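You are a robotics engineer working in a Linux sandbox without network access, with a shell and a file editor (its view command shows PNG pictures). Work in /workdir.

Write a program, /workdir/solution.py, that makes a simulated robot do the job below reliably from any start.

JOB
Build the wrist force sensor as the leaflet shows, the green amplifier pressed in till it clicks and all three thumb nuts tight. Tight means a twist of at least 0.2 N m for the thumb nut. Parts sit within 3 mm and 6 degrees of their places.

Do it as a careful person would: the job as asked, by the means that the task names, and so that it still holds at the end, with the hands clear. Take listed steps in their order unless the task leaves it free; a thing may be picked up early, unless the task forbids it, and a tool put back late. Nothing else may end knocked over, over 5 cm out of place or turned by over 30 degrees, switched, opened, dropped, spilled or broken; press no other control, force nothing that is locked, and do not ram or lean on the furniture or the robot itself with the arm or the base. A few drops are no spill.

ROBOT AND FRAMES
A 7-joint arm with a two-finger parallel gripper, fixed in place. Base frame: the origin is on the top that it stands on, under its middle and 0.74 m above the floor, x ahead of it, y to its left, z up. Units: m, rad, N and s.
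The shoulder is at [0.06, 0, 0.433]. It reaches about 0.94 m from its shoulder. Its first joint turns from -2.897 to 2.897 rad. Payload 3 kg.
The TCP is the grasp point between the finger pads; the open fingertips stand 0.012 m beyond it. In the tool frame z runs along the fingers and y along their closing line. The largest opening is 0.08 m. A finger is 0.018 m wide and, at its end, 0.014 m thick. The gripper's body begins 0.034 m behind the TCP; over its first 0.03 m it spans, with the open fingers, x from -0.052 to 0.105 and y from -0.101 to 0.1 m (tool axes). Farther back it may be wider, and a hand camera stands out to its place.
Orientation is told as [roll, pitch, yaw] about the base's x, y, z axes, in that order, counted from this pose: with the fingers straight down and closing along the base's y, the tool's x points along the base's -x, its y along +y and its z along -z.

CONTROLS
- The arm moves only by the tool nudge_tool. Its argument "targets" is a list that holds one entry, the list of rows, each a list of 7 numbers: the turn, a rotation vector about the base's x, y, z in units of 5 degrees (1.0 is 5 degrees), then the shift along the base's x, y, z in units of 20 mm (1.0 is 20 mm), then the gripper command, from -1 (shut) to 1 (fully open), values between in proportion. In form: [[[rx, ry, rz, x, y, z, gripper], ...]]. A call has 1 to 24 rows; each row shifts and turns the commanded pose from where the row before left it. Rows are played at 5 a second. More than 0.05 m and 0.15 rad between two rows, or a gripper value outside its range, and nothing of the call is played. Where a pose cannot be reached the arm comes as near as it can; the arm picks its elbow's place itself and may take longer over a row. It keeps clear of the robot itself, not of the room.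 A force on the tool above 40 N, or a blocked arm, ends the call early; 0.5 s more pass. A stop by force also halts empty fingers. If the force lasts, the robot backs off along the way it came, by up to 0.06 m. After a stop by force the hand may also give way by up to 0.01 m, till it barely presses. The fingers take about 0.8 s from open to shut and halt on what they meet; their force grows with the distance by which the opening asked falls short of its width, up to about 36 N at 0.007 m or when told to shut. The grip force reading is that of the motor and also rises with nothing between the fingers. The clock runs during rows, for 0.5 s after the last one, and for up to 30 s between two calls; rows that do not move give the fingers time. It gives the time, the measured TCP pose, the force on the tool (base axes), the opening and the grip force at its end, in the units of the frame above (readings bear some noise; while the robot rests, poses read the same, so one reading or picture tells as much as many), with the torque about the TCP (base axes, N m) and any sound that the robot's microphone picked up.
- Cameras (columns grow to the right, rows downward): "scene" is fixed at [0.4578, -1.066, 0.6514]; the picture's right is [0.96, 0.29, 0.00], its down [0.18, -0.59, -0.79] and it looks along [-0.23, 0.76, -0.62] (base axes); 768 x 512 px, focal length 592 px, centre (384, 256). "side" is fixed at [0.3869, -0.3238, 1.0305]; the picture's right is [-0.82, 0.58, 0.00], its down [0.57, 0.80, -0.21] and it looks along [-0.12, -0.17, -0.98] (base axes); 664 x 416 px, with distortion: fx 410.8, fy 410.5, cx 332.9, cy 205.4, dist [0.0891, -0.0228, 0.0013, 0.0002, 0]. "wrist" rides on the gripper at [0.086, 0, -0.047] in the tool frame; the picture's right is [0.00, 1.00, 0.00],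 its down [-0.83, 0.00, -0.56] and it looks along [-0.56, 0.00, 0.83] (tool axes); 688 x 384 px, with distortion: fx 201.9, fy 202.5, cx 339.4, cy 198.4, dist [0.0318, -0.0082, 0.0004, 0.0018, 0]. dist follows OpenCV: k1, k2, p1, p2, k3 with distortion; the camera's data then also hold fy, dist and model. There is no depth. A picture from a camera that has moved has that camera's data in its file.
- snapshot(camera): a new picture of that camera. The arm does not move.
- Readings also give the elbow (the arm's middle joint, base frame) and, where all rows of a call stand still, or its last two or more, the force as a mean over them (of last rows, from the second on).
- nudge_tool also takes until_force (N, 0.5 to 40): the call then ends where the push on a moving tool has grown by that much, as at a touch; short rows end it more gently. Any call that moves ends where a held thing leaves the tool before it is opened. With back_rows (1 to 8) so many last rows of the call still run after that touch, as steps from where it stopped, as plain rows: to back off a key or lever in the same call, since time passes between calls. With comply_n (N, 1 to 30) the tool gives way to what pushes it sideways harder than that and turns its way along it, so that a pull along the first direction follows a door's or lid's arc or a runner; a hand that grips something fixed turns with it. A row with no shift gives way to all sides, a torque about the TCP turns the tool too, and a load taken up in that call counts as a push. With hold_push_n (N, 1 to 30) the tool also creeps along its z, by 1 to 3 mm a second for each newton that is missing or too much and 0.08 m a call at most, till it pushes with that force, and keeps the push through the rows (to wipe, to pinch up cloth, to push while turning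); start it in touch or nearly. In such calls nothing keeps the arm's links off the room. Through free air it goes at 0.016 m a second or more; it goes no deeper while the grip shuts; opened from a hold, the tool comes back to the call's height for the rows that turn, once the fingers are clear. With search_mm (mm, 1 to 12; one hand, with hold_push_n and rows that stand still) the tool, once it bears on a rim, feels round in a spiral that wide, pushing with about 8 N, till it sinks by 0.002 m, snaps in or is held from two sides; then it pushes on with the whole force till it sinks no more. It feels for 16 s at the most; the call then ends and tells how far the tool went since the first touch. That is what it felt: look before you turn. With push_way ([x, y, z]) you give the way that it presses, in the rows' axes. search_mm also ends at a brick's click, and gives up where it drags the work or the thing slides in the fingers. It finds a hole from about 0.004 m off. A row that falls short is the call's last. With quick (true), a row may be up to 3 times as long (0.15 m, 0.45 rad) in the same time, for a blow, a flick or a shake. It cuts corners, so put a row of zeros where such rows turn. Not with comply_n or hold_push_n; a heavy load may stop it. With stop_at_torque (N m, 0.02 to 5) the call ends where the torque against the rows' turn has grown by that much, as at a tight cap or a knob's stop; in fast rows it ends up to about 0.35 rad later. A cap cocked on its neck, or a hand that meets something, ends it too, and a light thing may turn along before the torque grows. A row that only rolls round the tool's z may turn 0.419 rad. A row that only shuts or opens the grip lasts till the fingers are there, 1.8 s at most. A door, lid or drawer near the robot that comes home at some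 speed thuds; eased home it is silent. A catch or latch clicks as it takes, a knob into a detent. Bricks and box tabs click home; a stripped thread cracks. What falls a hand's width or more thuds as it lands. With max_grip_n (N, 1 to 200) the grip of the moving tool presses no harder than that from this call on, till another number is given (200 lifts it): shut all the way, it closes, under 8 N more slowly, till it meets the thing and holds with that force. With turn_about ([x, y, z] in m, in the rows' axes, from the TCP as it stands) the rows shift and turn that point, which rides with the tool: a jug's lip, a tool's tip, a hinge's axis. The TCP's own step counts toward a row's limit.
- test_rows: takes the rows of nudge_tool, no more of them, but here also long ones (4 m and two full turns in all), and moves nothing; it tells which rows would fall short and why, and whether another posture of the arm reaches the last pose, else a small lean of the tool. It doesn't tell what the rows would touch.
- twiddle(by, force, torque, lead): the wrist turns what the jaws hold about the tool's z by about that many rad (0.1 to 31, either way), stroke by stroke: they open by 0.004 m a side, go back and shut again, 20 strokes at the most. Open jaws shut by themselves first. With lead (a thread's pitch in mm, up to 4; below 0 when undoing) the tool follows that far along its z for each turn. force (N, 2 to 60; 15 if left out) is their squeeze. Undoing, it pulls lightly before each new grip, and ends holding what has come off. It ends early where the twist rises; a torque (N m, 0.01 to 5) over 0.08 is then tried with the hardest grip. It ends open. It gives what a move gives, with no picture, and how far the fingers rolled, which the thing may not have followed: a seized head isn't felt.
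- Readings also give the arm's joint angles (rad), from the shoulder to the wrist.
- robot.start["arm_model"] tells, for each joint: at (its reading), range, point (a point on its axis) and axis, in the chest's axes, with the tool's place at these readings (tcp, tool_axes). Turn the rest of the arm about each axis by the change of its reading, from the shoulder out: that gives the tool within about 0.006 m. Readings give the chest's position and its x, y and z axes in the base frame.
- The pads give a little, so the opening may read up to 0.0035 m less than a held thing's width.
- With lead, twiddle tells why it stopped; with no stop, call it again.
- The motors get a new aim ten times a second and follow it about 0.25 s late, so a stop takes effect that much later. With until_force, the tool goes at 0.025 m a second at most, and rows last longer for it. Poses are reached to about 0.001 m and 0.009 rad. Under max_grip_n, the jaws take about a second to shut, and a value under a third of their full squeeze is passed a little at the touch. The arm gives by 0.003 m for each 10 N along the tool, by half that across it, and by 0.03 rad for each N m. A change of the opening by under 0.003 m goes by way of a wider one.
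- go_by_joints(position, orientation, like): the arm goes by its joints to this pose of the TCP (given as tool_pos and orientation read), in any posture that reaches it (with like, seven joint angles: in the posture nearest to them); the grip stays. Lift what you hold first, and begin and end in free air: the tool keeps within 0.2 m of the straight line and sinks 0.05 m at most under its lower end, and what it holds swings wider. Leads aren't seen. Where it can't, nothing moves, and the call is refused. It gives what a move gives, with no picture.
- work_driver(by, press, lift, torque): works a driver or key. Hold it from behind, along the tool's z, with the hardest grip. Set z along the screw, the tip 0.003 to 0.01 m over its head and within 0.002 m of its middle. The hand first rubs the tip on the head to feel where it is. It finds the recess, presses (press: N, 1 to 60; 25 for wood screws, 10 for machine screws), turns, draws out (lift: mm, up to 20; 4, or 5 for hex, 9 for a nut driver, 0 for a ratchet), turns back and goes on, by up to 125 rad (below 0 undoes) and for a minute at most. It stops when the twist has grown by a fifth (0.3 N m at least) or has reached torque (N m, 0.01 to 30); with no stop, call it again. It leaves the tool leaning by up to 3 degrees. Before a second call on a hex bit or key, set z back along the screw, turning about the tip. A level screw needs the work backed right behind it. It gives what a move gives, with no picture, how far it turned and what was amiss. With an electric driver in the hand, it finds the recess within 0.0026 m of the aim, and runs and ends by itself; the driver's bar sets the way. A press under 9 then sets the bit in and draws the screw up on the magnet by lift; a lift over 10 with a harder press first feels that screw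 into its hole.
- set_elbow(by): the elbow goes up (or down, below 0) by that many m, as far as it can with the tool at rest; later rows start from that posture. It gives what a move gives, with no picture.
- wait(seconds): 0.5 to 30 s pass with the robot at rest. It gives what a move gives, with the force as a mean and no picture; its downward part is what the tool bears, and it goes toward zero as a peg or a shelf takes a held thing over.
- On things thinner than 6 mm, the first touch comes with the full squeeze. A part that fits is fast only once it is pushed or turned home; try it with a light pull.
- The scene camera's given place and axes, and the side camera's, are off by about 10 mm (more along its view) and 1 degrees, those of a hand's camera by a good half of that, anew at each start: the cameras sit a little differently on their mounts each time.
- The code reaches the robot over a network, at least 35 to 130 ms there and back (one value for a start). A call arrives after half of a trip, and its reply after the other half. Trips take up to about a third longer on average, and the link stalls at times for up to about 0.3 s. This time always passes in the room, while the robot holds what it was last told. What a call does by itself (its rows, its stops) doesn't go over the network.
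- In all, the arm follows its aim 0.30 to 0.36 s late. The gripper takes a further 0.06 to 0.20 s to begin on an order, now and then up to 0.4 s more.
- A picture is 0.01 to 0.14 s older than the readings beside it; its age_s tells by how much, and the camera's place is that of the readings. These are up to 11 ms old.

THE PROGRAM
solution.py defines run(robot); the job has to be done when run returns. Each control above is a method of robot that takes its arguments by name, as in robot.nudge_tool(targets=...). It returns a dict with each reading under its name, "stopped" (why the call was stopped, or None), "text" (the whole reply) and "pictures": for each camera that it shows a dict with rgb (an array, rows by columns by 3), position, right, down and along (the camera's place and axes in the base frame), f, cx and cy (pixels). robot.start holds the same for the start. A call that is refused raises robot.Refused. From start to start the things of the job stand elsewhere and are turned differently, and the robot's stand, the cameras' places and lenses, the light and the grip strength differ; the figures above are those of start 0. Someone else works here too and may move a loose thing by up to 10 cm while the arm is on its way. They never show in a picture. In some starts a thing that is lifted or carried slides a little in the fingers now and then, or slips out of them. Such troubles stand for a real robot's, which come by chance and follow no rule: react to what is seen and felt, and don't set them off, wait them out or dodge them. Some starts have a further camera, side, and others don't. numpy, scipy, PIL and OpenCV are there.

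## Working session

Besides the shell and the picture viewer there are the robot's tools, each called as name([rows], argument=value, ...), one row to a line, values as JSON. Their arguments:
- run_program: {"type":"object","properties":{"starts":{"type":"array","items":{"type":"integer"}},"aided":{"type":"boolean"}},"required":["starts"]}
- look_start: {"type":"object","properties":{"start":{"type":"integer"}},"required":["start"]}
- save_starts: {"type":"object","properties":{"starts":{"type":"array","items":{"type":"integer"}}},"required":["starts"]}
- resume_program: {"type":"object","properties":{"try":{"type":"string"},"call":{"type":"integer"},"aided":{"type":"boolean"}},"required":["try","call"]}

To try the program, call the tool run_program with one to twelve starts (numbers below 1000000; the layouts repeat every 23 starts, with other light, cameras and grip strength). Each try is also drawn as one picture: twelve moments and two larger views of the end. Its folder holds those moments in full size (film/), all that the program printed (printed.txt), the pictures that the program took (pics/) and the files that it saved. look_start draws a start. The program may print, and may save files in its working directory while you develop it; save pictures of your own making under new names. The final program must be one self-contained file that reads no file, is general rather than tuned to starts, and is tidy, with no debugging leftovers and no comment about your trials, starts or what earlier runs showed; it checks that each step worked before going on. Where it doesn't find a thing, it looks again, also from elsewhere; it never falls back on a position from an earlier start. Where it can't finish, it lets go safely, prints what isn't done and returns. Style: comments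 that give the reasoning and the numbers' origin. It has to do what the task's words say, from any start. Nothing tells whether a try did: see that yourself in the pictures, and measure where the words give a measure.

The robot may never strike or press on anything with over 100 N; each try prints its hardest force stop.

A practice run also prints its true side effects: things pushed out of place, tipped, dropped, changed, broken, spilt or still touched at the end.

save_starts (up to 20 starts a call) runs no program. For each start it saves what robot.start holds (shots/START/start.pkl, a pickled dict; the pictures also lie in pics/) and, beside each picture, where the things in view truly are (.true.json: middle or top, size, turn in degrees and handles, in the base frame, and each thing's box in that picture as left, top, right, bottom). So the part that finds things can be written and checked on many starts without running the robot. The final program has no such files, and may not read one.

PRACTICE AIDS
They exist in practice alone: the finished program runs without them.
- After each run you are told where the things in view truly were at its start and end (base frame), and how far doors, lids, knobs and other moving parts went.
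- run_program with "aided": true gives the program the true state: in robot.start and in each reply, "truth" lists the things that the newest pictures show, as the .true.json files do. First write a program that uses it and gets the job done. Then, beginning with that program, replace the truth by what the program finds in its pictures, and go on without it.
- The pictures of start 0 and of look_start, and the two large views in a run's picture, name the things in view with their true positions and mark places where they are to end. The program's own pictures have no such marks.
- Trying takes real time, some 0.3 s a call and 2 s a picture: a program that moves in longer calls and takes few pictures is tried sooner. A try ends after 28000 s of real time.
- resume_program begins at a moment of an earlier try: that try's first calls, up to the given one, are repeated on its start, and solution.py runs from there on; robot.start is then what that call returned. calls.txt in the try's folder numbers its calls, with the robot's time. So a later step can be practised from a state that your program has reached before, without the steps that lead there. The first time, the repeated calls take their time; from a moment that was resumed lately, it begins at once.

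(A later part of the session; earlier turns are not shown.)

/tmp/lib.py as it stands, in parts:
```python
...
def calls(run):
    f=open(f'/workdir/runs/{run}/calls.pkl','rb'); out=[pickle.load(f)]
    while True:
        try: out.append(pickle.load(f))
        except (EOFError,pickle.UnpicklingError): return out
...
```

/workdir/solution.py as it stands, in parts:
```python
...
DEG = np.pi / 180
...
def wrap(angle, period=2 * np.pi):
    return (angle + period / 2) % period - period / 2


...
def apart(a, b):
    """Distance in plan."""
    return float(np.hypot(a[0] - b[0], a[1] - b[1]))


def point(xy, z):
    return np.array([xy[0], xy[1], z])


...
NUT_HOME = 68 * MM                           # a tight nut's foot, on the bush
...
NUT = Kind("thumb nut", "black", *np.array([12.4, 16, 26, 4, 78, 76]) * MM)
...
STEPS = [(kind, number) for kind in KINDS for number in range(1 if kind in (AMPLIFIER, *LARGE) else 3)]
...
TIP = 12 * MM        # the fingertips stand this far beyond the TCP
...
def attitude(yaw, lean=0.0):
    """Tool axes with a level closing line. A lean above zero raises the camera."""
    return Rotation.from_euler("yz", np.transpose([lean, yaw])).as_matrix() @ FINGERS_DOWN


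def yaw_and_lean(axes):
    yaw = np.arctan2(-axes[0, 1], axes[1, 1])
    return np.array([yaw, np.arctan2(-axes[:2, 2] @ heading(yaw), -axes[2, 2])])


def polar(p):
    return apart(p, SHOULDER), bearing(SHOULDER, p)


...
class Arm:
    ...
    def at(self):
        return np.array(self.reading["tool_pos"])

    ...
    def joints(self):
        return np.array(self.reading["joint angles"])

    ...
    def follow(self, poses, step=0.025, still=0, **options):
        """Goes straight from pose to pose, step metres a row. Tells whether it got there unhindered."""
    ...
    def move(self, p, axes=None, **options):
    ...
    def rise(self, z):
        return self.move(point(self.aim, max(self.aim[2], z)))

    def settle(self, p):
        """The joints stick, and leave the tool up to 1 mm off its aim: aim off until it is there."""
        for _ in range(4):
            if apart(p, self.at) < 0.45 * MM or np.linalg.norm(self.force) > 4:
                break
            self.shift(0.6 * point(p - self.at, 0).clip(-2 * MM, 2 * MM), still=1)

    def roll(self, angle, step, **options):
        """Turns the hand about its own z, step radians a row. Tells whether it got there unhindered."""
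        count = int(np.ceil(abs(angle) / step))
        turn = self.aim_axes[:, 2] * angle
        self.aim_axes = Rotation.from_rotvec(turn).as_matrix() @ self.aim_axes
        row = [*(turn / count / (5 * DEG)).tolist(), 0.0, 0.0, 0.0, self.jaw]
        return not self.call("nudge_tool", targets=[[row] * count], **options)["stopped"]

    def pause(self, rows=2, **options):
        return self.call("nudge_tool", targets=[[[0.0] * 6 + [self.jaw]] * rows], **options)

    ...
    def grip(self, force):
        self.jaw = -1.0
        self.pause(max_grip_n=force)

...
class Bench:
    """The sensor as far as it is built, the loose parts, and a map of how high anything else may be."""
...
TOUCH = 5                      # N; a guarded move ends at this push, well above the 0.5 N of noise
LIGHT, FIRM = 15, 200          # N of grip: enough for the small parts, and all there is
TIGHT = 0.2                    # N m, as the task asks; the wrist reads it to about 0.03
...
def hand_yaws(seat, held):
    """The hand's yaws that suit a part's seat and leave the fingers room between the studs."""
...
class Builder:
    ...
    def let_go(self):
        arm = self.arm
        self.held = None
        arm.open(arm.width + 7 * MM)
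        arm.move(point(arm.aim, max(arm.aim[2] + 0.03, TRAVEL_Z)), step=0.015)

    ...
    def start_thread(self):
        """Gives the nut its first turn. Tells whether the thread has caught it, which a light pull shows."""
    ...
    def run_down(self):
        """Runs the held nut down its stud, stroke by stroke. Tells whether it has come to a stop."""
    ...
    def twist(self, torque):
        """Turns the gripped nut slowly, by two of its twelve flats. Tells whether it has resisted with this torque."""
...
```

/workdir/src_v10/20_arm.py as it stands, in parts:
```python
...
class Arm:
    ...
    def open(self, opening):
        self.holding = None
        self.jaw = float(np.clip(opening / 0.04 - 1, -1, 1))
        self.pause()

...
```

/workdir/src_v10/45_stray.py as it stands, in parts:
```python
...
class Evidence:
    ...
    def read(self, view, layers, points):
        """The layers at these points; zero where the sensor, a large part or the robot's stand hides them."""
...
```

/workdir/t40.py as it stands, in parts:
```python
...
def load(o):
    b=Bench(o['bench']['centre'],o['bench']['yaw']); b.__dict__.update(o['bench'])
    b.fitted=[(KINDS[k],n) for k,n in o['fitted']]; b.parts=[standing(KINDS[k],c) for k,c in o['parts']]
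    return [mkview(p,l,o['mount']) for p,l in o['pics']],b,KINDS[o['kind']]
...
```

run_program(starts=[254,265,266,267,268,269,270,271,273,274], aided=true)

```text
start 254: the program ran to its end; ended at 1879 s after 1196 calls; force stops 0; side effects: none; picture: runs/040_start254/film.png
truly, at the start (base frame, m): load cell middle [0.069, -0.466, 0.013], turned 131.0 degrees; load cap middle [0.374, -0.488, 0.006], turned 167.0 degrees; preload bush middle [0.091, -0.239, 0.008], turned 160.0 degrees; load cell middle [0.168, -0.288, 0.013], turned -89.0 degrees; load cap middle [0.368, -0.353, 0.006], turned -90.0 degrees; preload bush middle [0.395, -0.305, 0.008], turned 157.0 degrees; load cell middle [0.336, -0.252, 0.013], turned 56.0 degrees; load cap middle [0.323, -0.099, 0.006], turned 138.0 degrees; preload bush middle [0.261, -0.09, 0.008], turned 166.0 degrees; housing ring middle [0.313, -0.593, 0.015], turned 76.0 degrees; tool plate middle [0.143, -0.569, 0.011], turned 175.0 degrees; amplifier module middle [0.267, -0.23, 0.008], turned 17.0 degrees; thumb nut middle [0.151, -0.208, 0.008], turned -142.0 degrees; thumb nut middle [0.355, -0.419, 0.008], turned -135.0 degrees; thumb nut middle [0.209, -0.174, 0.008], turned 60.0 degrees; sensor flange middle [0.235, -0.395, 0.039], turned 90.0 degrees
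truly, at the end (base frame, m): load cell middle [0.25, -0.428, 0.028], turned -140.0 degrees; load cap middle [0.196, -0.393, 0.04], turned 149.0 degrees; preload bush middle [0.213, -0.355, 0.06], turned 153.0 degrees; load cell middle [0.253, -0.362, 0.028], turned -92.0 degrees; load cap middle [0.254, -0.362, 0.04], turned -65.0 degrees; preload bush middle [0.276, -0.395, 0.061], turned 152.0 degrees; load cell middle [0.196, -0.392, 0.028], turned -99.0 degrees; load cap middle [0.25, -0.427, 0.04], turned 133.0 degrees; preload bush middle [0.21, -0.428, 0.061], turned 30.0 degrees; housing ring middle [0.233, -0.393, 0.031], turned 73.0 degrees; tool plate middle [0.233, -0.393, 0.057], turned -154.0 degrees; amplifier module middle [0.233, -0.393, 0.03], turned -3.0 degrees; thumb nut middle [0.214, -0.356, 0.076], turned 106.0 degrees; thumb nut middle [0.275, -0.395, 0.076], turned -96.0 degrees; thumb nut middle [0.211, -0.429, 0.076], turned -136.0 degrees; sensor flange middle [0.233, -0.393, 0.039], turned 87.0 degrees
ended 1532.4 click True
PROBE grip 25.3 twist applied [0.21, 0.2, 0.183] nut turned against flange [0.0, 2.0, -13.0]

start 265: the program ran to its end; ended at 1848 s after 1174 calls; force stops 1, the hardest at 40 N; side effects: none; picture: runs/040_start265/film.png
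truly, at the start (base frame, m): load cell middle [0.088, -0.405, 0.013], turned -130.0 degrees; load cap middle [0.34, -0.135, 0.006], turned -78.0 degrees; preload bush middle [0.081, -0.308, 0.008], turned -107.0 degrees; load cell middle [0.294, -0.236, 0.013], turned 165.0 degrees; load cap middle [0.086, -0.204, 0.006], turned -53.0 degrees; preload bush middle [0.219, -0.207, 0.008], turned 24.0 degrees; load cell middle [0.367, -0.28, 0.013], turned -85.0 degrees; load cap middle [0.357, -0.328, 0.006], turned -122.0 degrees; preload bush middle [0.324, -0.087, 0.008], turned 19.0 degrees; housing ring middle [0.31, -0.564, 0.015], turned 91.0 degrees; tool plate middle [0.134, -0.572, 0.011], turned 19.0 degrees; amplifier module middle [0.136, -0.456, 0.008], turned 72.0 degrees; thumb nut middle [0.133, -0.28, 0.008], turned 6.0 degrees; thumb nut middle [0.356, -0.4, 0.008], turned -131.0 degrees; thumb nut middle [0.374, -0.052, 0.008], turned 138.0 degrees; sensor flange middle [0.235, -0.395, 0.039], turned 90.0 degrees
truly, at the end (base frame, m): load cell middle [0.254, -0.363, 0.028], turned -99.0 degrees; load cap middle [0.252, -0.429, 0.04], turned -79.0 degrees; preload bush middle [0.277, -0.395, 0.061], turned -113.0 degrees; load cell middle [0.197, -0.395, 0.028], turned 137.0 degrees; load cap middle [0.196, -0.395, 0.04], turned -38.0 degrees; preload bush middle [0.213, -0.358, 0.06], turned 20.0 degrees; load cell middle [0.253, -0.428, 0.028], turned -83.0 degrees; load cap middle [0.254, -0.362, 0.04], turned -123.0 degrees; preload bush middle [0.213, -0.43, 0.061], turned 16.0 degrees; housing ring middle [0.234, -0.395, 0.031], turned 88.0 degrees; tool plate middle [0.236, -0.396, 0.057], turned -30.0 degrees; amplifier module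 middle [0.235, -0.395, 0.03], turned 90.0 degrees; thumb nut middle [0.214, -0.358, 0.076], turned -112.0 degrees; thumb nut middle [0.277, -0.395, 0.076], turned 28.0 degrees; thumb nut middle [0.214, -0.431, 0.076], turned -80.0 degrees; sensor flange middle [0.235, -0.395, 0.039], turned 90.0 degrees
event 68 104.2 [0.1846, -0.3104, 0.0659] left 
event 107 178.4 [0.2791, -0.3056, 0.0651] left 
ended 1482.9 click True
PROBE grip 40.2 twist applied [0.22, 0.217, 0.225] nut turned against flange [0.0, 5.0, -9.0]

start 266: the program ran to its end; ended at 1718 s after 1056 calls; force stops 0; side effects: none; picture: runs/040_start266/film.png
truly, at the start (base frame, m): load cell middle [0.337, -0.079, 0.013], turned 44.0 degrees; load cap middle [0.257, -0.151, 0.006], turned -12.0 degrees; preload bush middle [0.386, -0.368, 0.008], turned 156.0 degrees; load cell middle [0.219, -0.22, 0.013], turned -61.0 degrees; load cap middle [0.276, -0.244, 0.006], turned -35.0 degrees; preload bush middle [0.349, -0.428, 0.008], turned -26.0 degrees; load cell middle [0.243, -0.287, 0.013], turned 78.0 degrees; load cap middle [0.165, -0.25, 0.006], turned -125.0 degrees; preload bush middle [0.12, -0.334, 0.008], turned -111.0 degrees; housing ring middle [0.312, -0.548, 0.015], turned -79.0 degrees; tool plate middle [0.125, -0.606, 0.011], turned -86.0 degrees; amplifier module middle [0.071, -0.323, 0.008], turned 126.0 degrees; thumb nut middle [0.114, -0.425, 0.008], turned -42.0 degrees; thumb nut middle [0.408, -0.43, 0.008], turned -59.0 degrees; thumb nut middle [0.347, -0.27, 0.008], turned -80.0 degrees; sensor flange middle [0.235, -0.395, 0.039], turned 90.0 degrees
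truly, at the end (base frame, m): load cell middle [0.254, -0.429, 0.028], turned 44.0 degrees; load cap middle [0.254, -0.429, 0.04], turned -13.0 degrees; preload bush middle [0.213, -0.43, 0.061], turned 82.0 degrees; load cell middle [0.198, -0.396, 0.028], turned -62.0 degrees; load cap middle [0.254, -0.364, 0.04], turned -36.0 degrees; preload bush middle [0.277, -0.395, 0.061], turned -148.0 degrees; load cell middle [0.254, -0.363, 0.028], turned 92.0 degrees; load cap middle [0.198, -0.395, 0.04], turned 84.0 degrees; preload bush middle [0.214, -0.358, 0.06], turned -96.0 degrees; housing ring middle [0.236, -0.395, 0.031], turned -82.0 degrees; tool plate middle [0.235, -0.395, 0.057], turned -32.0 degrees; amplifier module middle [0.235, -0.395, 0.03], turned 89.0 degrees; thumb nut middle [0.277, -0.395, 0.076], turned -144.0 degrees; thumb nut middle [0.214, -0.431, 0.076], turned 74.0 degrees; thumb nut middle [0.214, -0.359, 0.076], turned 165.0 degrees; sensor flange middle [0.235, -0.395, 0.039], turned 90.0 degrees
event 324 538.1 [0.306, -0.4606, 0.0533] left 
event 393 655.4 [0.1137, -0.4249, 0.0426] left 
ended 1482.5 click True
PROBE grip 23.2 twist applied [0.222, 0.232, 0.185] nut turned against flange [0.0, 0.0, -9.0]

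start 267: the program ran to its end; ended at 1750 s after 1150 calls; force stops 0; side effects: none; picture: runs/040_start267/film.png
truly, at the start (base frame, m): load cell middle [0.215, -0.24, 0.013], turned 70.0 degrees; load cap middle [0.417, -0.354, 0.006], turned -20.0 degrees; preload bush middle [0.338, -0.356, 0.008], turned 43.0 degrees; load cell middle [0.286, -0.199, 0.013], turned -101.0 degrees; load cap middle [0.085, -0.214, 0.006], turned 155.0 degrees; preload bush middle [0.348, -0.306, 0.008], turned -126.0 degrees; load cell middle [0.208, -0.155, 0.013], turned 92.0 degrees; load cap middle [0.222, -0.041, 0.006], turned 84.0 degrees; preload bush middle [0.384, -0.184, 0.008], turned 30.0 degrees; housing ring middle [0.346, -0.549, 0.015], turned -12.0 degrees; tool plate middle [0.09, -0.669, 0.011], turned 77.0 degrees; amplifier module middle [0.079, -0.539, 0.008], turned -41.0 degrees; thumb nut middle [0.338, -0.408, 0.008], turned -21.0 degrees; thumb nut middle [0.229, -0.295, 0.008], turned 17.0 degrees; thumb nut middle [0.343, -0.129, 0.008], turned -141.0 degrees; sensor flange middle [0.235, -0.395, 0.039], turned 90.0 degrees
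truly, at the end (base frame, m): load cell middle [0.254, -0.361, 0.028], turned 70.0 degrees; load cap middle [0.255, -0.361, 0.04], turned -19.0 degrees; preload bush middle [0.277, -0.395, 0.061], turned -18.0 degrees; load cell middle [0.198, -0.393, 0.028], turned -131.0 degrees; load cap middle [0.198, -0.393, 0.04], turned 155.0 degrees; preload bush middle [0.215, -0.358, 0.061], turned -102.0 degrees; load cell middle [0.254, -0.426, 0.028], turned 93.0 degrees; load cap middle [0.254, -0.426, 0.04], turned 25.0 degrees; preload bush middle [0.215, -0.431, 0.06], turned 24.0 degrees; housing ring middle [0.236, -0.395, 0.031], turned -14.0 degrees; tool plate middle [0.236, -0.394, 0.057], turned 90.0 degrees; amplifier module middle [0.235, -0.394, 0.03], turned 0.0 degrees; thumb nut middle [0.214, -0.358, 0.076], turned -165.0 degrees; thumb nut middle [0.277, -0.394, 0.076], turned -59.0 degrees; thumb nut middle [0.214, -0.431, 0.076], turned 168.0 degrees; sensor flange middle [0.235, -0.394, 0.039], turned 90.0 degrees
ended 1364.1 click True
PROBE grip 27.2 twist applied [0.228, 0.183, 0.205] nut turned against flange [0.0, -15.0, -11.0]

start 268: the program ran to its end; ended at 1754 s after 1138 calls; force stops 0; side effects: none; picture: runs/040_start268/film.png
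truly, at the start (base frame, m): load cell middle [0.121, -0.385, 0.013], turned 132.0 degrees; load cap middle [0.156, -0.214, 0.006], turned 117.0 degrees; preload bush middle [0.375, -0.163, 0.008], turned 94.0 degrees; load cell middle [0.369, -0.396, 0.013], turned -54.0 degrees; load cap middle [0.336, -0.32, 0.006], turned 173.0 degrees; preload bush middle [0.128, -0.271, 0.008], turned -177.0 degrees; load cell middle [0.311, -0.152, 0.013], turned -27.0 degrees; load cap middle [0.216, -0.217, 0.006], turned 14.0 degrees; preload bush middle [0.213, -0.275, 0.008], turned 39.0 degrees; housing ring middle [0.331, -0.588, 0.015], turned 109.0 degrees; tool plate middle [0.16, -0.569, 0.011], turned 76.0 degrees; amplifier module middle [0.389, -0.333, 0.008], turned 61.0 degrees; thumb nut middle [0.323, -0.247, 0.008], turned -44.0 degrees; thumb nut middle [0.301, -0.067, 0.008], turned -29.0 degrees; thumb nut middle [0.1, -0.46, 0.008], turned 33.0 degrees; sensor flange middle [0.235, -0.395, 0.039], turned 90.0 degrees
truly, at the end (base frame, m): load cap middle [0.254, -0.427, 0.04], turned 116.0 degrees; preload bush middle [0.215, -0.432, 0.06], turned 89.0 degrees; load cell middle [0.198, -0.394, 0.028], turned -71.0 degrees; load cap middle [0.255, -0.362, 0.04], turned 157.0 degrees; preload bush middle [0.215, -0.359, 0.061], turned -170.0 degrees; load cell middle [0.254, -0.427, 0.028], turned -11.0 degrees; load cap middle [0.198, -0.395, 0.04], turned 13.0 degrees; preload bush middle [0.278, -0.396, 0.061], turned 84.0 degrees; housing ring middle [0.235, -0.395, 0.031], turned 107.0 degrees; tool plate middle [0.236, -0.395, 0.057], turned 89.0 degrees; amplifier module middle [0.235, -0.395, 0.03], turned 89.0 degrees; thumb nut middle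 [0.215, -0.359, 0.076], turned -46.0 degrees; thumb nut middle [0.214, -0.431, 0.076], turned 82.0 degrees; thumb nut middle [0.277, -0.396, 0.076], turned 143.0 degrees; sensor flange middle [0.235, -0.395, 0.039], turned 90.0 degrees; force sensor leaflet middle [-0.077, -0.377, 0.133], turned 101.0 degrees
ended 1463.1 click True
PROBE grip 34.9 twist applied [0.297, 0.202, 0.22] nut turned against flange [0.0, -16.0, -11.0]

start 269: the program ran to its end; ended at 1433 s after 881 calls; force stops 0; side effects: none; picture: runs/040_start269/film.png
truly, at the start (base frame, m): load cell middle [0.219, -0.17, 0.013], turned 32.0 degrees; load cap middle [0.093, -0.345, 0.006], turned -111.0 degrees; preload bush middle [0.333, -0.044, 0.008], turned -105.0 degrees; load cell middle [0.305, -0.229, 0.013], turned 31.0 degrees; load cap middle [0.144, -0.24, 0.006], turned 12.0 degrees; preload bush middle [0.132, -0.31, 0.008], turned -70.0 degrees; load cell middle [0.328, -0.107, 0.013], turned 140.0 degrees; load cap middle [0.336, -0.445, 0.006], turned 12.0 degrees; preload bush middle [0.171, -0.187, 0.008], turned -144.0 degrees; housing ring middle [0.322, -0.559, 0.015], turned 167.0 degrees; tool plate middle [0.103, -0.572, 0.011], turned -87.0 degrees; amplifier module middle [0.367, -0.367, 0.008], turned 85.0 degrees; thumb nut middle [0.27, -0.278, 0.008], turned -164.0 degrees; thumb nut middle [0.114, -0.198, 0.008], turned 170.0 degrees; thumb nut middle [0.057, -0.408, 0.008], turned -21.0 degrees; sensor flange middle [0.235, -0.395, 0.039], turned 90.0 degrees
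truly, at the end (base frame, m): load cell middle [0.197, -0.394, 0.028], turned 31.0 degrees; load cap middle [0.197, -0.394, 0.04], turned -111.0 degrees; preload bush middle [0.213, -0.43, 0.061], turned -109.0 degrees; load cell middle [0.254, -0.362, 0.028], turned 42.0 degrees; load cap middle [0.253, -0.428, 0.04], turned -6.0 degrees; preload bush middle [0.277, -0.394, 0.061], turned -69.0 degrees; load cell middle [0.253, -0.428, 0.028], turned 140.0 degrees; load cap middle [0.253, -0.363, 0.04], turned 56.0 degrees; preload bush middle [0.214, -0.357, 0.06], turned -147.0 degrees; housing ring middle [0.236, -0.395, 0.031], turned 163.0 degrees; tool plate middle [0.235, -0.394, 0.057], turned -32.0 degrees; amplifier module middle [0.235, -0.394, 0.03], turned 89.0 degrees; thumb nut middle [0.277, -0.395, 0.076], turned -103.0 degrees; thumb nut middle [0.214, -0.431, 0.076], turned -58.0 degrees; thumb nut middle [0.214, -0.358, 0.076], turned -147.0 degrees; sensor flange middle [0.235, -0.394, 0.039], turned 90.0 degrees
ended 1266.0 click True
PROBE grip 35.3 twist applied [0.25, 0.227, 0.227] nut turned against flange [0.0, 0.0, -5.0]

start 270: the program ran to its end; ended at 1746 s after 1146 calls; force stops 0; side effects: none; picture: runs/040_start270/film.png
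truly, at the start (base frame, m): load cell middle [0.349, -0.413, 0.013], turned -91.0 degrees; load cap middle [0.393, -0.489, 0.006], turned -148.0 degrees; preload bush middle [0.198, -0.273, 0.008], turned 163.0 degrees; load cell middle [0.345, -0.474, 0.013], turned -134.0 degrees; load cap middle [0.278, -0.109, 0.006], turned 153.0 degrees; preload bush middle [0.101, -0.363, 0.008], turned 166.0 degrees; load cell middle [0.354, -0.261, 0.013], turned 97.0 degrees; load cap middle [0.402, -0.357, 0.006], turned 79.0 degrees; preload bush middle [0.353, -0.026, 0.008], turned -160.0 degrees; housing ring middle [0.344, -0.584, 0.015], turned 91.0 degrees; tool plate middle [0.141, -0.563, 0.011], turned 90.0 degrees; amplifier module middle [0.244, -0.163, 0.008], turned 141.0 degrees; thumb nut middle [0.148, -0.269, 0.008], turned -27.0 degrees; thumb nut middle [0.133, -0.414, 0.008], turned -116.0 degrees; thumb nut middle [0.181, -0.204, 0.008], turned -155.0 degrees; force sensor leaflet middle [-0.064, -0.384, 0.133], turned 90.0 degrees
truly, at the end (base frame, m): load cell middle [0.254, -0.361, 0.028], turned -77.0 degrees; load cap middle [0.198, -0.393, 0.04], turned -164.0 degrees; preload bush middle [0.278, -0.394, 0.061], turned -167.0 degrees; load cell middle [0.197, -0.393, 0.028], turned -145.0 degrees; load cap middle [0.254, -0.426, 0.04], turned 155.0 degrees; preload bush middle [0.215, -0.357, 0.061], turned 69.0 degrees; load cell middle [0.253, -0.426, 0.028], turned 104.0 degrees; load cap middle [0.254, -0.361, 0.04], turned 134.0 degrees; preload bush middle [0.215, -0.43, 0.06], turned 105.0 degrees; housing ring middle [0.236, -0.394, 0.031], turned 88.0 degrees; tool plate middle [0.236, -0.394, 0.057], turned 90.0 degrees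; amplifier module middle [0.235, -0.394, 0.03], turned 0.0 degrees; thumb nut middle [0.214, -0.358, 0.076], turned -51.0 degrees; thumb nut middle [0.277, -0.394, 0.076], turned 116.0 degrees; thumb nut middle [0.214, -0.43, 0.076], turned 50.0 degrees; sensor flange middle [0.235, -0.394, 0.039], turned 90.0 degrees
event 160 275.2 [0.2531, -0.3618, 0.0623] left 
event 263 468.4 [0.3472, -0.3663, 0.0511] left 
ended 1401.5 click True
PROBE grip 43.7 twist applied [0.215, 0.193, 0.208] nut turned against flange [0.0, -12.0, -9.0]

start 271: the program ran to its end; ended at 1861 s after 1094 calls; force stops 0; side effects: none; picture: runs/040_start271/film.png
truly, at the start (base frame, m): load cell middle [0.47, 0.174, 0.013], turned 159.0 degrees; load cap middle [0.355, 0.139, 0.006], turned -20.0 degrees; preload bush middle [0.08, 0.341, 0.008], turned 132.0 degrees; load cell middle [0.304, 0.454, 0.013], turned -110.0 degrees; load cap middle [0.015, 0.424, 0.006], turned 102.0 degrees; preload bush middle [0.248, 0.317, 0.008], turned 177.0 degrees; load cell middle [0.02, 0.353, 0.013], turned 42.0 degrees; load cap middle [0.128, 0.236, 0.006], turned 52.0 degrees; preload bush middle [0.354, 0.472, 0.008], turned -151.0 degrees; housing ring middle [0.529, 0.368, 0.015], turned 115.0 degrees; tool plate middle [0.572, 0.19, 0.011], turned 172.0 degrees; amplifier module middle [0.402, 0.109, 0.008], turned -31.0 degrees; thumb nut middle [0.35, 0.393, 0.008], turned -52.0 degrees; thumb nut middle [0.255, 0.417, 0.008], turned 124.0 degrees; thumb nut middle [0.299, 0.174, 0.008], turned 89.0 degrees
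truly, at the end (base frame, m): load cell middle [0.311, 0.303, 0.028], turned 170.0 degrees; load cap middle [0.311, 0.304, 0.04], turned 141.0 degrees; preload bush middle [0.381, 0.264, 0.06], turned 112.0 degrees; load cell middle [0.344, 0.246, 0.028], turned -88.0 degrees; load cap middle [0.376, 0.303, 0.04], turned 72.0 degrees; preload bush middle [0.344, 0.326, 0.061], turned -112.0 degrees; load cell middle [0.377, 0.303, 0.028], turned 42.0 degrees; load cap middle [0.343, 0.247, 0.04], turned -135.0 degrees; preload bush middle [0.308, 0.264, 0.061], turned -158.0 degrees; housing ring middle [0.344, 0.284, 0.031], turned 113.0 degrees; tool plate middle [0.344, 0.285, 0.057], turned 180.0 degrees; amplifier module middle [0.345, 0.284, 0.03], turned 0.0 degrees; thumb nut middle [0.345, 0.326, 0.076], turned 44.0 degrees; thumb nut middle [0.381, 0.263, 0.076], turned 58.0 degrees; thumb nut middle [0.308, 0.264, 0.076], turned 114.0 degrees; sensor flange middle [0.345, 0.284, 0.039], turned 180.0 degrees
event 262 480.2 [0.281, 0.2157, 0.0502] left 
ended 1682.9 click True
PROBE grip 42.0 twist applied [0.26, 0.242, 0.217] nut turned against flange [0.0, -9.0, -5.0]

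start 273: the program ran to its end; ended at 1609 s after 1102 calls; force stops 0; side effects: none; picture: runs/040_start273/film.png
truly, at the start (base frame, m): load cell middle [0.385, -0.598, 0.013], turned 171.0 degrees; load cap middle [0.314, -0.023, 0.006], turned -50.0 degrees; preload bush middle [0.093, -0.436, 0.008], turned 47.0 degrees; load cell middle [0.312, -0.206, 0.013], turned 150.0 degrees; load cap middle [0.394, -0.088, 0.006], turned 145.0 degrees; preload bush middle [0.113, -0.352, 0.008], turned 2.0 degrees; load cell middle [0.334, -0.285, 0.013], turned -154.0 degrees; load cap middle [0.337, -0.415, 0.006], turned 77.0 degrees; preload bush middle [0.153, -0.296, 0.008], turned -42.0 degrees; housing ring middle [0.284, -0.548, 0.015], turned -97.0 degrees; tool plate middle [0.097, -0.554, 0.011], turned 93.0 degrees; amplifier module middle [0.404, -0.36, 0.008], turned 77.0 degrees; thumb nut middle [0.067, -0.264, 0.008], turned 98.0 degrees; thumb nut middle [0.037, -0.385, 0.008], turned -93.0 degrees; thumb nut middle [0.21, -0.251, 0.008], turned -46.0 degrees; force sensor leaflet middle [-0.109, -0.368, 0.133], turned 88.0 degrees
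truly, at the end (base frame, m): load cell middle [0.254, -0.427, 0.028], turned 170.0 degrees; load cap middle [0.254, -0.426, 0.04], turned -49.0 degrees; preload bush middle [0.215, -0.431, 0.06], turned 38.0 degrees; load cell middle [0.198, -0.394, 0.028], turned 165.0 degrees; load cap middle [0.198, -0.394, 0.04], turned 161.0 degrees; preload bush middle [0.215, -0.358, 0.061], turned -83.0 degrees; load cell middle [0.254, -0.361, 0.028], turned -155.0 degrees; load cap middle [0.255, -0.361, 0.04], turned 106.0 degrees; preload bush middle [0.278, -0.395, 0.061], turned -23.0 degrees; housing ring middle [0.236, -0.394, 0.031], turned -99.0 degrees; tool plate middle [0.236, -0.394, 0.057], turned 89.0 degrees; amplifier module middle [0.235, -0.394, 0.03], turned 90.0 degrees; thumb nut middle [0.214, -0.431, 0.076], turned 70.0 degrees; thumb nut middle [0.215, -0.358, 0.076], turned 178.0 degrees; thumb nut middle [0.277, -0.395, 0.076], turned -152.0 degrees; sensor flange middle [0.235, -0.394, 0.039], turned 90.0 degrees
ended 1216.3 click True
PROBE grip 28.6 twist applied [0.215, 0.2, 0.167] nut turned against flange [0.0, -17.0, -18.0]

start 274: the program ran to its end; ended at 1815 s after 1136 calls; force stops 0; side effects: none; picture: runs/040_start274/film.png
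truly, at the start (base frame, m): load cell middle [0.636, -0.38, 0.013], turned 39.0 degrees; load cap middle [0.487, -0.167, 0.006], turned -30.0 degrees; preload bush middle [0.416, -0.105, 0.008], turned -133.0 degrees; load cell middle [0.46, -0.43, 0.013], turned 37.0 degrees; load cap middle [0.404, -0.449, 0.006], turned -42.0 degrees; preload bush middle [0.36, -0.389, 0.008], turned 135.0 degrees; load cell middle [0.531, -0.298, 0.013], turned 76.0 degrees; load cap middle [0.418, -0.383, 0.006], turned 161.0 degrees; preload bush middle [0.487, -0.306, 0.008], turned -56.0 degrees; housing ring middle [0.191, -0.368, 0.015], turned -3.0 degrees; tool plate middle [0.139, -0.193, 0.011], turned 26.0 degrees; amplifier module middle [0.755, -0.282, 0.008], turned -82.0 degrees; thumb nut middle [0.497, -0.369, 0.008], turned 88.0 degrees; thumb nut middle [0.273, -0.165, 0.008], turned -105.0 degrees; thumb nut middle [0.584, -0.414, 0.008], turned 15.0 degrees; sensor flange middle [0.355, -0.285, 0.039], turned 0.0 degrees
truly, at the end (base frame, m): load cell middle [0.322, -0.303, 0.028], turned 24.0 degrees; preload bush middle [0.318, -0.264, 0.06], turned -106.0 degrees; load cell middle [0.355, -0.246, 0.028], turned 41.0 degrees; load cap middle [0.355, -0.246, 0.04], turned -42.0 degrees; preload bush middle [0.354, -0.326, 0.061], turned 163.0 degrees; load cell middle [0.388, -0.303, 0.028], turned 76.0 degrees; load cap middle [0.388, -0.304, 0.04], turned 146.0 degrees; preload bush middle [0.391, -0.264, 0.061], turned -170.0 degrees; housing ring middle [0.355, -0.283, 0.031], turned -2.0 degrees; tool plate middle [0.355, -0.285, 0.057], turned -1.0 degrees; amplifier module middle [0.354, -0.284, 0.03], turned 0.0 degrees; thumb nut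 middle [0.391, -0.263, 0.076], turned -96.0 degrees; thumb nut middle [0.354, -0.326, 0.076], turned 146.0 degrees; thumb nut middle [0.318, -0.263, 0.076], turned -6.0 degrees; sensor flange middle [0.354, -0.284, 0.039], turned 0.0 degrees; force sensor leaflet middle [0.457, 0.069, 0.133], turned -13.0 degrees
ended 1424.6 click True
PROBE grip 25.7 twist applied [0.203, 0.207, 0.12] nut turned against flange [0.0, -10.0, -3.0]
```

```bash
cd /workdir && cp final_v3.py solution.py && echo restored; grep -H "" runs/040_*/printed.txt | cut -c1-220
```

```text
restored
runs/040_start254/printed.txt:ended 1532.4 click True
runs/040_start254/printed.txt:PROBE grip 25.3 twist applied [0.21, 0.2, 0.183] nut turned against flange [0.0, 2.0, -13.0]
runs/040_start265/printed.txt:event 68 104.2 [0.1846, -0.3104, 0.0659] left 
runs/040_start265/printed.txt:event 107 178.4 [0.2791, -0.3056, 0.0651] left 
runs/040_start265/printed.txt:ended 1482.9 click True
runs/040_start265/printed.txt:PROBE grip 40.2 twist applied [0.22, 0.217, 0.225] nut turned against flange [0.0, 5.0, -9.0]
runs/040_start266/printed.txt:event 324 538.1 [0.306, -0.4606, 0.0533] left 
runs/040_start266/printed.txt:event 393 655.4 [0.1137, -0.4249, 0.0426] left 
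runs/040_start266/printed.txt:ended 1482.5 click True
runs/040_start266/printed.txt:PROBE grip 23.2 twist applied [0.222, 0.232, 0.185] nut turned against flange [0.0, 0.0, -9.0]
runs/040_start267/printed.txt:ended 1364.1 click True
runs/040_start267/printed.txt:PROBE grip 27.2 twist applied [0.228, 0.183, 0.205] nut turned against flange [0.0, -15.0, -11.0]
runs/040_start268/printed.txt:ended 1463.1 click True
runs/040_start268/printed.txt:PROBE grip 34.9 twist applied [0.297, 0.202, 0.22] nut turned against flange [0.0, -16.0, -11.0]
runs/040_start269/printed.txt:ended 1266.0 click True
runs/040_start269/printed.txt:PROBE grip 35.3 twist applied [0.25, 0.227, 0.227] nut turned against flange [0.0, 0.0, -5.0]
runs/040_start270/printed.txt:event 160 275.2 [0.2531, -0.3618, 0.0623] left 
runs/040_start270/printed.txt:event 263 468.4 [0.3472, -0.3663, 0.0511] left 
runs/040_start270/printed.txt:ended 1401.5 click True
runs/040_start270/printed.txt:PROBE grip 43.7 twist applied [0.215, 0.193, 0.208] nut turned against flange [0.0, -12.0, -9.0]
runs/040_start271/printed.txt:event 262 480.2 [0.281, 0.2157, 0.0502] left 
runs/040_start271/printed.txt:ended 1682.9 click True
runs/040_start271/printed.txt:PROBE grip 42.0 twist applied [0.26, 0.242, 0.217] nut turned against flange [0.0, -9.0, -5.0]
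runs/040_start273/printed.txt:ended 1216.3 click True
runs/040_start273/printed.txt:PROBE grip 28.6 twist applied [0.215, 0.2, 0.167] nut turned against flange [0.0, -17.0, -18.0]
runs/040_start274/printed.txt:ended 1424.6 click True
runs/040_start274/printed.txt:PROBE grip 25.7 twist applied [0.203, 0.207, 0.12] nut turned against flange [0.0, -10.0, -3.0]
```

```bash
cd /workdir && cat inject.py; python - <<'E'
import glob,re
for d in sorted(glob.glob('runs/040_*')):
    end=float(re.search(r'ended ([\d.]+)',open(d+'/printed.txt').read()).group(1))
    L=[l.split() for l in open(d+'/calls.txt')]; L=[(int(l[0]),float(l[1]),l[3]) for l in L if float(l[1])>=end]
    seg=[];cur=[]
    for l in L:
        if l[2]=='nudge_tool': cur.append(l)
        else:
            if len(cur)>6: seg.append((len(cur),round(cur[-1][1]-cur[0][1])))
            cur=[]
    print(d[-3:],'endcall',L[0][0],seg,re.search(r'PROBE.*',open(d+'/printed.txt').read()).group(0))
E
ls runs | grep -E "^03[0-9]" | cut -c1-3 | uniq -c; nproc
```

```text
STARTS=__STARTS__
INJECT=__INJECT__
def start_no(robot):
    for i,p in STARTS.items():
        if np.abs(np.array(robot.start['tool_pos'])-p).max()<0.0006: return i
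class DevBuilder(Builder):
    def setup(s, seed, styles):
        s.rng=np.random.default_rng(seed); s.styles=styles; s.todo=None
    def install(s, kind, number):
        s.todo=s.rng.choice(s.styles.get(kind.name[-4:].strip(),['none']) if isinstance(s.styles,dict) else s.styles)
        if kind is NUT and INJECT.get('nonuts'): raise Trouble('dev stop')
        if kind in LARGE and s.todo=='tumble': s.todo='low'
        s.lie = s.todo=='notcaught'
        if kind in LARGE and s.todo in('side','flip'): s.todo='none'
        if s.todo in ('side','flip'): s.topple(kind,s.todo=='flip')
        P('RES ---- step',kind.name,number,s.todo)
        Builder.install(s,kind,number)
    def start_thread(s):
        r=Builder.start_thread(s)
        if s.lie: s.lie=False; P('RES inject notcaught',r); return False
        return r
    def topple(s,kind,flip):
        P('RES ---- topple',kind.name,flip)
        try:
            found=s.approach(*s.choose(kind,0.0))
            if not found: return
            part=found[0]
            for n in range(1+flip):
                s.bench.parts.remove(part)
                if n==0 or kind is BUSH or True: part=Part(kind,part.middle,part.axes*(1,-1,-1),np.inf)
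                s.bench.parts.append(part)
                g=plan_grasp(s.bench,s.arm,part,s.rng.uniform(-3,3))
                found=g and s.approach(part,g)
                if not found or not s.take(*found): return
                s.seek(kind,s.put_down().xy)
                part=s.bench.parts[-1]
                if part.kind is not kind or part.stands: return
        except Dropped:
            s.let_go(); s.seek(kind,s.arm.at[:2])
    def choose(s, kind, yaw):
        if getattr(s,'force_rake',False):
            for p in s.bench.parts:
                if p.kind is kind and apart(p.xy,s.bench.centre)<RIM_R:
                    g=cheapest(s.bench,s.arm,p,list(rakes(s.bench,p))); P('RES inject force rake',bool(g))
                    if g: return p,g
            s.force_rake=False
        if s.todo=='blocked':
            s.todo=None; g=plan_grasp.__globals__; real=g['plan_grasp']
            g['plan_grasp']=lambda b,a,p,y: None if p.kind is kind else real(b,a,p,y)
            try: r=Builder.choose(s,kind,yaw); P('RES inject blocked ->',r[0].kind.name); return r
            except Trouble: pass
            finally: g['plan_grasp']=real
        return Builder.choose(s,kind,yaw)
    def drop(s):
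        a=s.arm; a.holding=None; a.jaw=float(np.clip((a.width+0.012)/0.04-1,-1,1)); a.pause(); a.jaw=-1.0; a.pause(); raise Dropped
    def insert(s, seat):
        a=s.arm; todo,s.todo=s.todo,None
        if todo=='offset':
            d=s.rng.uniform(1.5,3.2)*MM*np.r_[heading(s.rng.uniform(0,7)),0]; P('RES inject offset',d*1000); s.held=Part(s.held.kind,s.held.middle+d,s.held.axes)
        if todo=='rake' and seat.kind in LARGE: todo='sensor'
        if todo=='rake':
            s.lift(); k=seat.kind
            ang=bearing(s.bench.centre,seat.xy)+(s.rng.choice([-1,1])*s.rng.uniform(35,60)*DEG if k in (BUSH,NUT) else s.rng.uniform(-12,12)*DEG)
            rad={AMPLIFIER:0.03,CELL:0.04,CAP:0.032}.get(k,0.036)
            mid=point(s.bench.centre+rad*heading(ang),seat.middle[2])
            s.carry([(mid-attitude(y)@s.held.middle,attitude(y)) for y in hand_yaws(seat,s.held)])
            s.force_rake=True; s.drop()
        if todo in ('low','sensor','tumble'):
            s.lift()
            for yaw in sorted(hand_yaws(seat, s.held), key=lambda yaw: abs(wrap(yaw - yaw_and_lean(a.aim_axes)[0]))):
                way=low_way(s.bench,a,s.held,seat.middle-attitude(yaw)@s.held.middle,attitude(yaw))
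                if way: break
            if way:
                n=len(way)-int(s.rng.integers(2*(seat.kind in LARGE),4)) if todo=='sensor' else int(s.rng.integers(1,max(2,len(way)-5)))
                a.follow(way[:n],step=0.026)
                if todo=='tumble':
                    a.rise(0.1); a.move(a.aim,attitude(yaw_and_lean(a.aim_axes)[0],s.rng.choice([-50,50,60])*DEG))
                s.drop()
        return Builder.insert(s,seat)
def dev_builder(robot):
    i=start_no(robot); P('RES start',i)
    if i not in INJECT: return Builder(robot)
    b=DevBuilder(robot); b.setup(i+INJECT.get('seed',0),INJECT[i]); return b
import glob as _glob
def _resume_survey(s):
    ds=[_pk.load(open(f,'rb')) for f in _glob.glob('/workdir/bench_*.pkl')]
    d=min(ds,key=lambda d:apart(d['centre'],s.arm.at)+np.abs(d.get('_key',0)))
    b=s.bench=Bench(d['centre'],d['yaw']); b.__dict__.update(d); s.mount=d['_mount']
    b.fitted=list(STEPS[:RESUME]); left=[k for k,_ in STEPS[RESUME:]]
    b.parts=[standing(KINDS[k],xy) for k,xy in d['_parts'] if KINDS[k] in left]
    s.arm.kinematics.open_side=polar(b.centre)[1]; s.arm.snapped=True; s.arm.open(0.034)
RESUME=INJECT.get('resume')
if RESUME:
    Builder.survey=_resume_survey; _inst=Builder.install
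    Builder.install=lambda s,k,n: None if (k,n) in s.bench.fitted else _inst(s,k,n)
if 'exp' in INJECT: exec(open('/workdir/'+INJECT['exp']).read())
254 endcall 845 [(127, 123), (31, 33), (175, 168)] PROBE grip 25.3 twist applied [0.21, 0.2, 0.183] nut turned against flange [0.0, 2.0, -13.0]
265 endcall 808 [(106, 105), (46, 45), (199, 194)] PROBE grip 40.2 twist applied [0.22, 0.217, 0.225] nut turned against flange [0.0, 5.0, -9.0]
266 endcall 808 [(50, 48), (15, 14), (167, 153)] PROBE grip 23.2 twist applied [0.222, 0.232, 0.185] nut turned against flange [0.0, 0.0, -9.0]
267 endcall 752 [(93, 88), (159, 152), (130, 124)] PROBE grip 27.2 twist applied [0.228, 0.183, 0.205] nut turned against flange [0.0, -15.0, -11.0]
268 endcall 834 [(10, 10), (179, 166), (100, 94)] PROBE grip 34.9 twist applied [0.297, 0.202, 0.22] nut turned against flange [0.0, -16.0, -11.0]
269 endcall 707 [(38, 34), (44, 42), (75, 70)] PROBE grip 35.3 twist applied [0.25, 0.227, 0.227] nut turned against flange [0.0, 0.0, -5.0]
270 endcall 781 [(20, 19), (207, 191), (120, 114)] PROBE grip 43.7 twist applied [0.215, 0.193, 0.208] nut turned against flange [0.0, -12.0, -9.0]
271 endcall 915 [(10, 10), (111, 107), (41, 40)] PROBE grip 42.0 twist applied [0.26, 0.242, 0.217] nut turned against flange [0.0, -9.0, -5.0]
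273 endcall 679 [(97, 88), (138, 126), (171, 158)] PROBE grip 28.6 twist applied [0.215, 0.2, 0.167] nut turned against flange [0.0, -17.0, -18.0]
274 endcall 760 [(44, 45), (127, 130), (191, 193)] PROBE grip 25.7 twist applied [0.203, 0.207, 0.12] nut turned against flange [0.0, -10.0, -3.0]
      6 030
      6 031
      4 032
      4 033
      4 034
     12 035
      1 036
      3 037
     12 038
      1 039
2
```

```bash
cd /workdir && sed -n '/^class Builder/,/def look_at_sensor/p' final_v3.py | head -75; sed -n '/^class Bench/,/def short_of/p' final_v3.py | head -70; ls bench_*.pkl exp*.py 2>/dev/null; python - <<'E'
import json,glob
f=glob.glob('shots/1/pics/*.true.json')[0]; T=json.load(open(f)); T=T['things'] if isinstance(T,dict) else T
print([t for t in T if t['name']=='thumb nut'][0])
E
grep -h "RES static twist" -r runs/*/out.txt 2>/dev/null | tail -30
```

```text
class Builder:
    def __init__(self, robot):
        self.robot = robot
        self.arm = Arm(robot)
        self.mount = np.zeros(6)
        self.bench = None
        self.held = None   # the part in the fingers, in the tool's frame

    # ------------------------------------------------------------ getting about and looking

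    def travel(self, p, axes, joints):
        """Goes high enough that the fingertips, or a held part, 33 mm under the TCP, pass over all on the way."""
        ceiling = self.bench.ceiling(self.arm.aim, p) if self.bench else 0
        z = max(TRAVEL_Z, ceiling + (0.045 if self.held else 0.02))
        return joints is not None and self.arm.travel(p, axes, joints, z)

    def look(self):
        """A picture from the hand. It may be older than the pose given with it, so the arm rests first."""
        arm = self.arm
        arm.call("wait", seconds=0.5)
        picture = self.robot.snapshot(camera="wrist")["pictures"]["wrist"]
        return View(picture, self.mount, arm.at + arm.axes @ (11 * MM, 0, TIP + 2 * MM))

    def look_round(self, xy, z):
        """Four views, a quarter turn apart, each from a little to one side. Those near a wall are left out."""
        views = []
        xy = SHOULDER + min(polar(xy)[0], 0.7) * heading(polar(xy)[1])   # the upright hand reaches 0.8 m
        turns = np.array([-90, 0, 90, 180]) * DEG
        asides = [0.08] * 4 if z == SURVEY_Z else [0.04, -0.04] * 2
        for turn, aside in zip(turns if self.arm.joints[6] > -0.8 else turns[::-1], asides):
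            yaw = polar(xy)[1] + turn
            place, axes = gate(point(xy + aside * heading(yaw + 90 * DEG), z)), attitude(yaw)
            if self.bench:
                hand = hand_points(0.08) @ axes.T + place
                if self.bench.read(self.bench.clutter, hand).max() > 0.12:
                    continue
                place[2] += max(0, self.bench.lift_needed(hand, 10 * MM))
            if self.travel(place, axes, self.arm.kinematics.posture([place], axes)):
                views.append(self.look())
        return views

    def flange_places(self):
        """Where the flange may be: by the fixed cameras, or else by the hand's, from where the arm began."""
        def likeliest(views):
            guesses = sorted((guess for view in views for guess in flange_guesses(view)), key=lambda guess: -guess[0])
            return [xy for score, xy in guesses if score > 1][:2]   # of 1.4 at best; other dark things get less

        yield from likeliest(View(picture) for name, picture in self.robot.start["pictures"].items() if name != "wrist")
        yield from likeliest(self.look_round(self.arm.kinematics.tcp[:2], SURVEY_Z))

    def survey(self):
        """Measures the flange and the hand's camera, lists the parts, and maps what else stands about."""
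        self.arm.rise(SURVEY_Z)
        for guess in self.flange_places():
            self.arm.kinematics.open_side = polar(guess)[1]
            try:
                views = self.look_round(guess, SURVEY_Z)
                centre = calibrate(views, guess)[0]
                views += self.look_round(centre, CLOSE_Z)
                centre, yaw, self.mount = calibrate(views, centre)
            except Trouble:
                continue
            self.bench = Bench(centre, yaw)
            for view in views:
                self.bench.notice(view)
            for view in views:   # glare on the bench may pass for metal in one view
                self.bench.forget_gone(view)
            self.bench.map_clutter(views)
            return
        raise Trouble("the flange is not to be found")

    def seek(self, kind, near=None):
        """Tries to list one more part of this kind, however it lies: close by first, then all over the kit."""
        bench = self.bench
        if near is not None and apart(near, bench.centre) < RIM_R:   # what went wrong may have shifted the sensor
class Bench:
    """The sensor as far as it is built, the loose parts, and a map of how high anything else may be."""

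    def __init__(self, centre, yaw):
        self.centre, self.yaw = centre, yaw
        self.fitted = []   # kind and number of each part in the sensor
        self.parts = []
        self.failed = []   # grasps that have not worked
        self.grid = level_grid(centre, MAP_HALF, MAP_CELL, 0)
        self.dark = np.zeros(self.grid.shape[:2], bool)
        self.heights = np.full(self.grid.shape[:2], TALLEST, np.float32)
        self.bare = self.clutter = None

    def seat(self, kind, number):
        """A part as it sits in the sensor. The number tells which pocket or stud."""
        yaw = self.yaw + THIRDS[number] + 60 * DEG * (kind in (CELL, CAP))
        radius = {CELL: POCKET_CIRCLE, CAP: POCKET_CIRCLE, BUSH: STUD_CIRCLE, NUT: STUD_CIRCLE}.get(kind, 0)
        foot = NUT_HOME if kind is NUT and (kind, number) in self.fitted else kind.seat
        return standing(kind, self.centre + radius * heading(yaw), yaw, foot)

    @property
    def deck(self):
        """The lowest level at which a part can lie in the sensor."""
        return BUSH.seat if (PLATE, 0) in self.fitted else CELL.seat

    def short_of(self, kind):
bench_16.pkl
bench_18.pkl
expA.py
expB.py
exph.py
{'name': 'thumb nut', 'centre': [0.151, -0.208, 0.008], 'size': [0.026, 0.026, 0.016], 'yaw': -142.0, 'tilt': 0, 'foot_top_z': [0.0, 0.016], 'box': [502, 238, 522, 252]}
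RES static twist [(np.float64(-0.792), 0.24), (np.float64(-0.815), 0.19), (np.float64(-0.834), 0.26), (np.float64(-0.855), 0.24), (np.float64(-0.875), 0.26), (np.float64(-0.893), 0.24), (np.float64(-0.913), 0.29), (np.float64(-0.932), 0.31)]
RES static twist 0 [0.09, 0.2, 0.19, 0.21, 0.16, 0.24, 0.23, 0.24, 0.22, 0.19, 0.21, 0.22]
RES static twist 1 [0.03, 0.01, 0.0, 0.04, 0.03, 0.03, 0.0, 0.01, 0.05, 0.0, 0.06, 0.04]
RES static twist 2 [0.21, 0.16, 0.15, 0.15, 0.06, 0.04, 0.02, 0.03, 0.08, 0.12, 0.17, 0.25]
RES static twist 0 [0.2, 0.18, 0.2, 0.16, 0.23, 0.32, 0.29, 0.28, 0.29, 0.3, 0.27, 0.35]
RES static twist 1 [0.1, 0.04, 0.09, 0.06, -0.1, 0.06, 0.09, 0.03, 0.19, 0.25, 0.31, 0.34]
RES static twist 2 [0.28, 0.28, 0.18, 0.3, 0.31, 0.2, 0.29, 0.25, 0.27, 0.25, 0.24, 0.27]
RES static twist 0 [0.24, 0.23, 0.3, 0.22, 0.23, 0.23, 0.2, 0.18, 0.18, 0.18, 0.13, 0.14]
RES static twist 1 [0.2, 0.19, 0.18, 0.13, 0.12, 0.13, 0.14, 0.11, 0.12, 0.09, 0.03, -0.01]
RES static twist 2 [0.16, 0.21, 0.31, 0.35, 0.31, 0.32, 0.33, 0.26, 0.3, 0.17, 0.29, 0.26]
```

```bash
cd /workdir && cat > exp_common.py <<'E'


# ---- practice only
from types import SimpleNamespace
def _yaws(B):
    T = B.arm.reading.get('truth') or []
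    T = T['things'] if isinstance(T, dict) else T
    f = [t['yaw'] for t in T if t['name'] == 'sensor flange']
    out = []
    for n in range(3):
        c = [t['yaw'] for t in T if t['name'] == 'thumb nut' and apart(t['centre'], B.bench.seat(NUT, n).xy) < 0.015]
        out.append(int(wrap(c[0] - f[0], 360)) if c and f else None)
    return out
def _sync(B):
    T = B.robot.snapshot(camera='scene').get('truth'); T = T['things'] if isinstance(T, dict) else T
    for t in T:
        if t['name'] == 'sensor flange': B.bench.centre = np.array(t['centre'][:2]); B.bench.yaw = (t['yaw'] - 90) * DEG
    return T
def _setup(robot):
    B = Builder(robot); a = B.arm
    B.bench = Bench(np.array([0.235, -0.394]), -3 * DEG); B.bench.fitted = list(STEPS[:-1])
    a.kinematics.open_side = polar(B.bench.centre)[1]
    T = _sync(B)
    loose = [t for t in T if t['name'] == 'thumb nut' and t['centre'][2] < 0.03][0]
    seat = B.bench.seat(NUT, 2); ax = attitude(hand_yaws(seat, None)[0]); xy = np.array([0.2122, -0.4291])
    a.open(0.04); a.move(point(loose['centre'], 0.135), ax); a.move(point(loose['centre'], 0.016), step=0.01); a.grip(LIGHT)
    a.rise(0.12); a.move(point(xy, 0.12)); a.move(point(xy, 0.098), step=0.005); a.settle(point(xy, 0.098))
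    a.move(point(a.aim, 0.089), step=0.002, until_force=TOUCH)
    if a.at[2] > 0.0934: a.grip(FIRM); a.pause(hold_push_n=10, search_mm=4)
    B.held = SimpleNamespace(middle=np.array([0, 0, 0.008]), kind=NUT)
    print('thread', B.start_thread(), a.at, 'down', B.run_down(), a.at, _yaws(B)); B.let_go()
    B.bench.fitted = list(STEPS)
    return B
def _onto(B, n):
    a = B.arm; seat = B.bench.seat(NUT, n); ax = attitude(hand_yaws(seat, None)[0]); tcp = point(seat.xy, NUT_HOME + NUT.grip + TIP)
    a.jaw = -0.1
    if abs(a.joints[6] + 2.2) > 2: a.roll(-2.2 - a.joints[6], 0.4)
    a.follow([(point(a.aim, 0.115), a.aim_axes), (point(tcp, 0.115), ax), (tcp, ax)], step=0.015)
def _scan(B, n, steps=26, step=0.025):
    a = B.arm; _onto(B, n); y0 = _yaws(B); a.grip(FIRM); out = [f"{a.reading['torque'][2]*100:.0f}/{wrap(_yaws(B)[n]-y0[n],360):.0f}"]
    for _ in range(steps):
        a.roll(step, step); out.append(f"{a.reading['torque'][2]*100:.0f}/{wrap(_yaws(B)[n]-y0[n],360):.0f}")
    F = a.force; a.open(0.036); print('scan', n, y0, ' '.join(out), _yaws(B), 'F', F)
E
cat > exp_1.py <<'E'
def run(robot):
    B = _setup(robot); a = B.arm
    def tw(t):
        y = yaw_and_lean(a.axes)[0]; r = B.twist(t)
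        print('   twist', round(t, 2), r, 'hand', round(wrap(yaw_and_lean(a.axes)[0] - y) / DEG), 'T', a.reading['torque'], 'F', a.force, _yaws(B), a.reading['stopped'])
        return r
    for lap in range(3):
        for n in range(3):
            _onto(B, n); y = _yaws(B); a.grip(FIRM); print('lap', lap, 'nut', n, y, _yaws(B), a.reading['torque'][2])
            next((c for c in range(12) if tw(TIGHT + 0.03)), None)
            if not tw(TIGHT + 0.15): tw(TIGHT + 0.15)
            a.open(0.036)
    for n in (2, 1, 0): _scan(B, n)
    a.rise(0.135)
E
cat final_v3.py exp_common.py exp_1.py > solution.py; python -m py_compile solution.py
```

```text
(no output)
```

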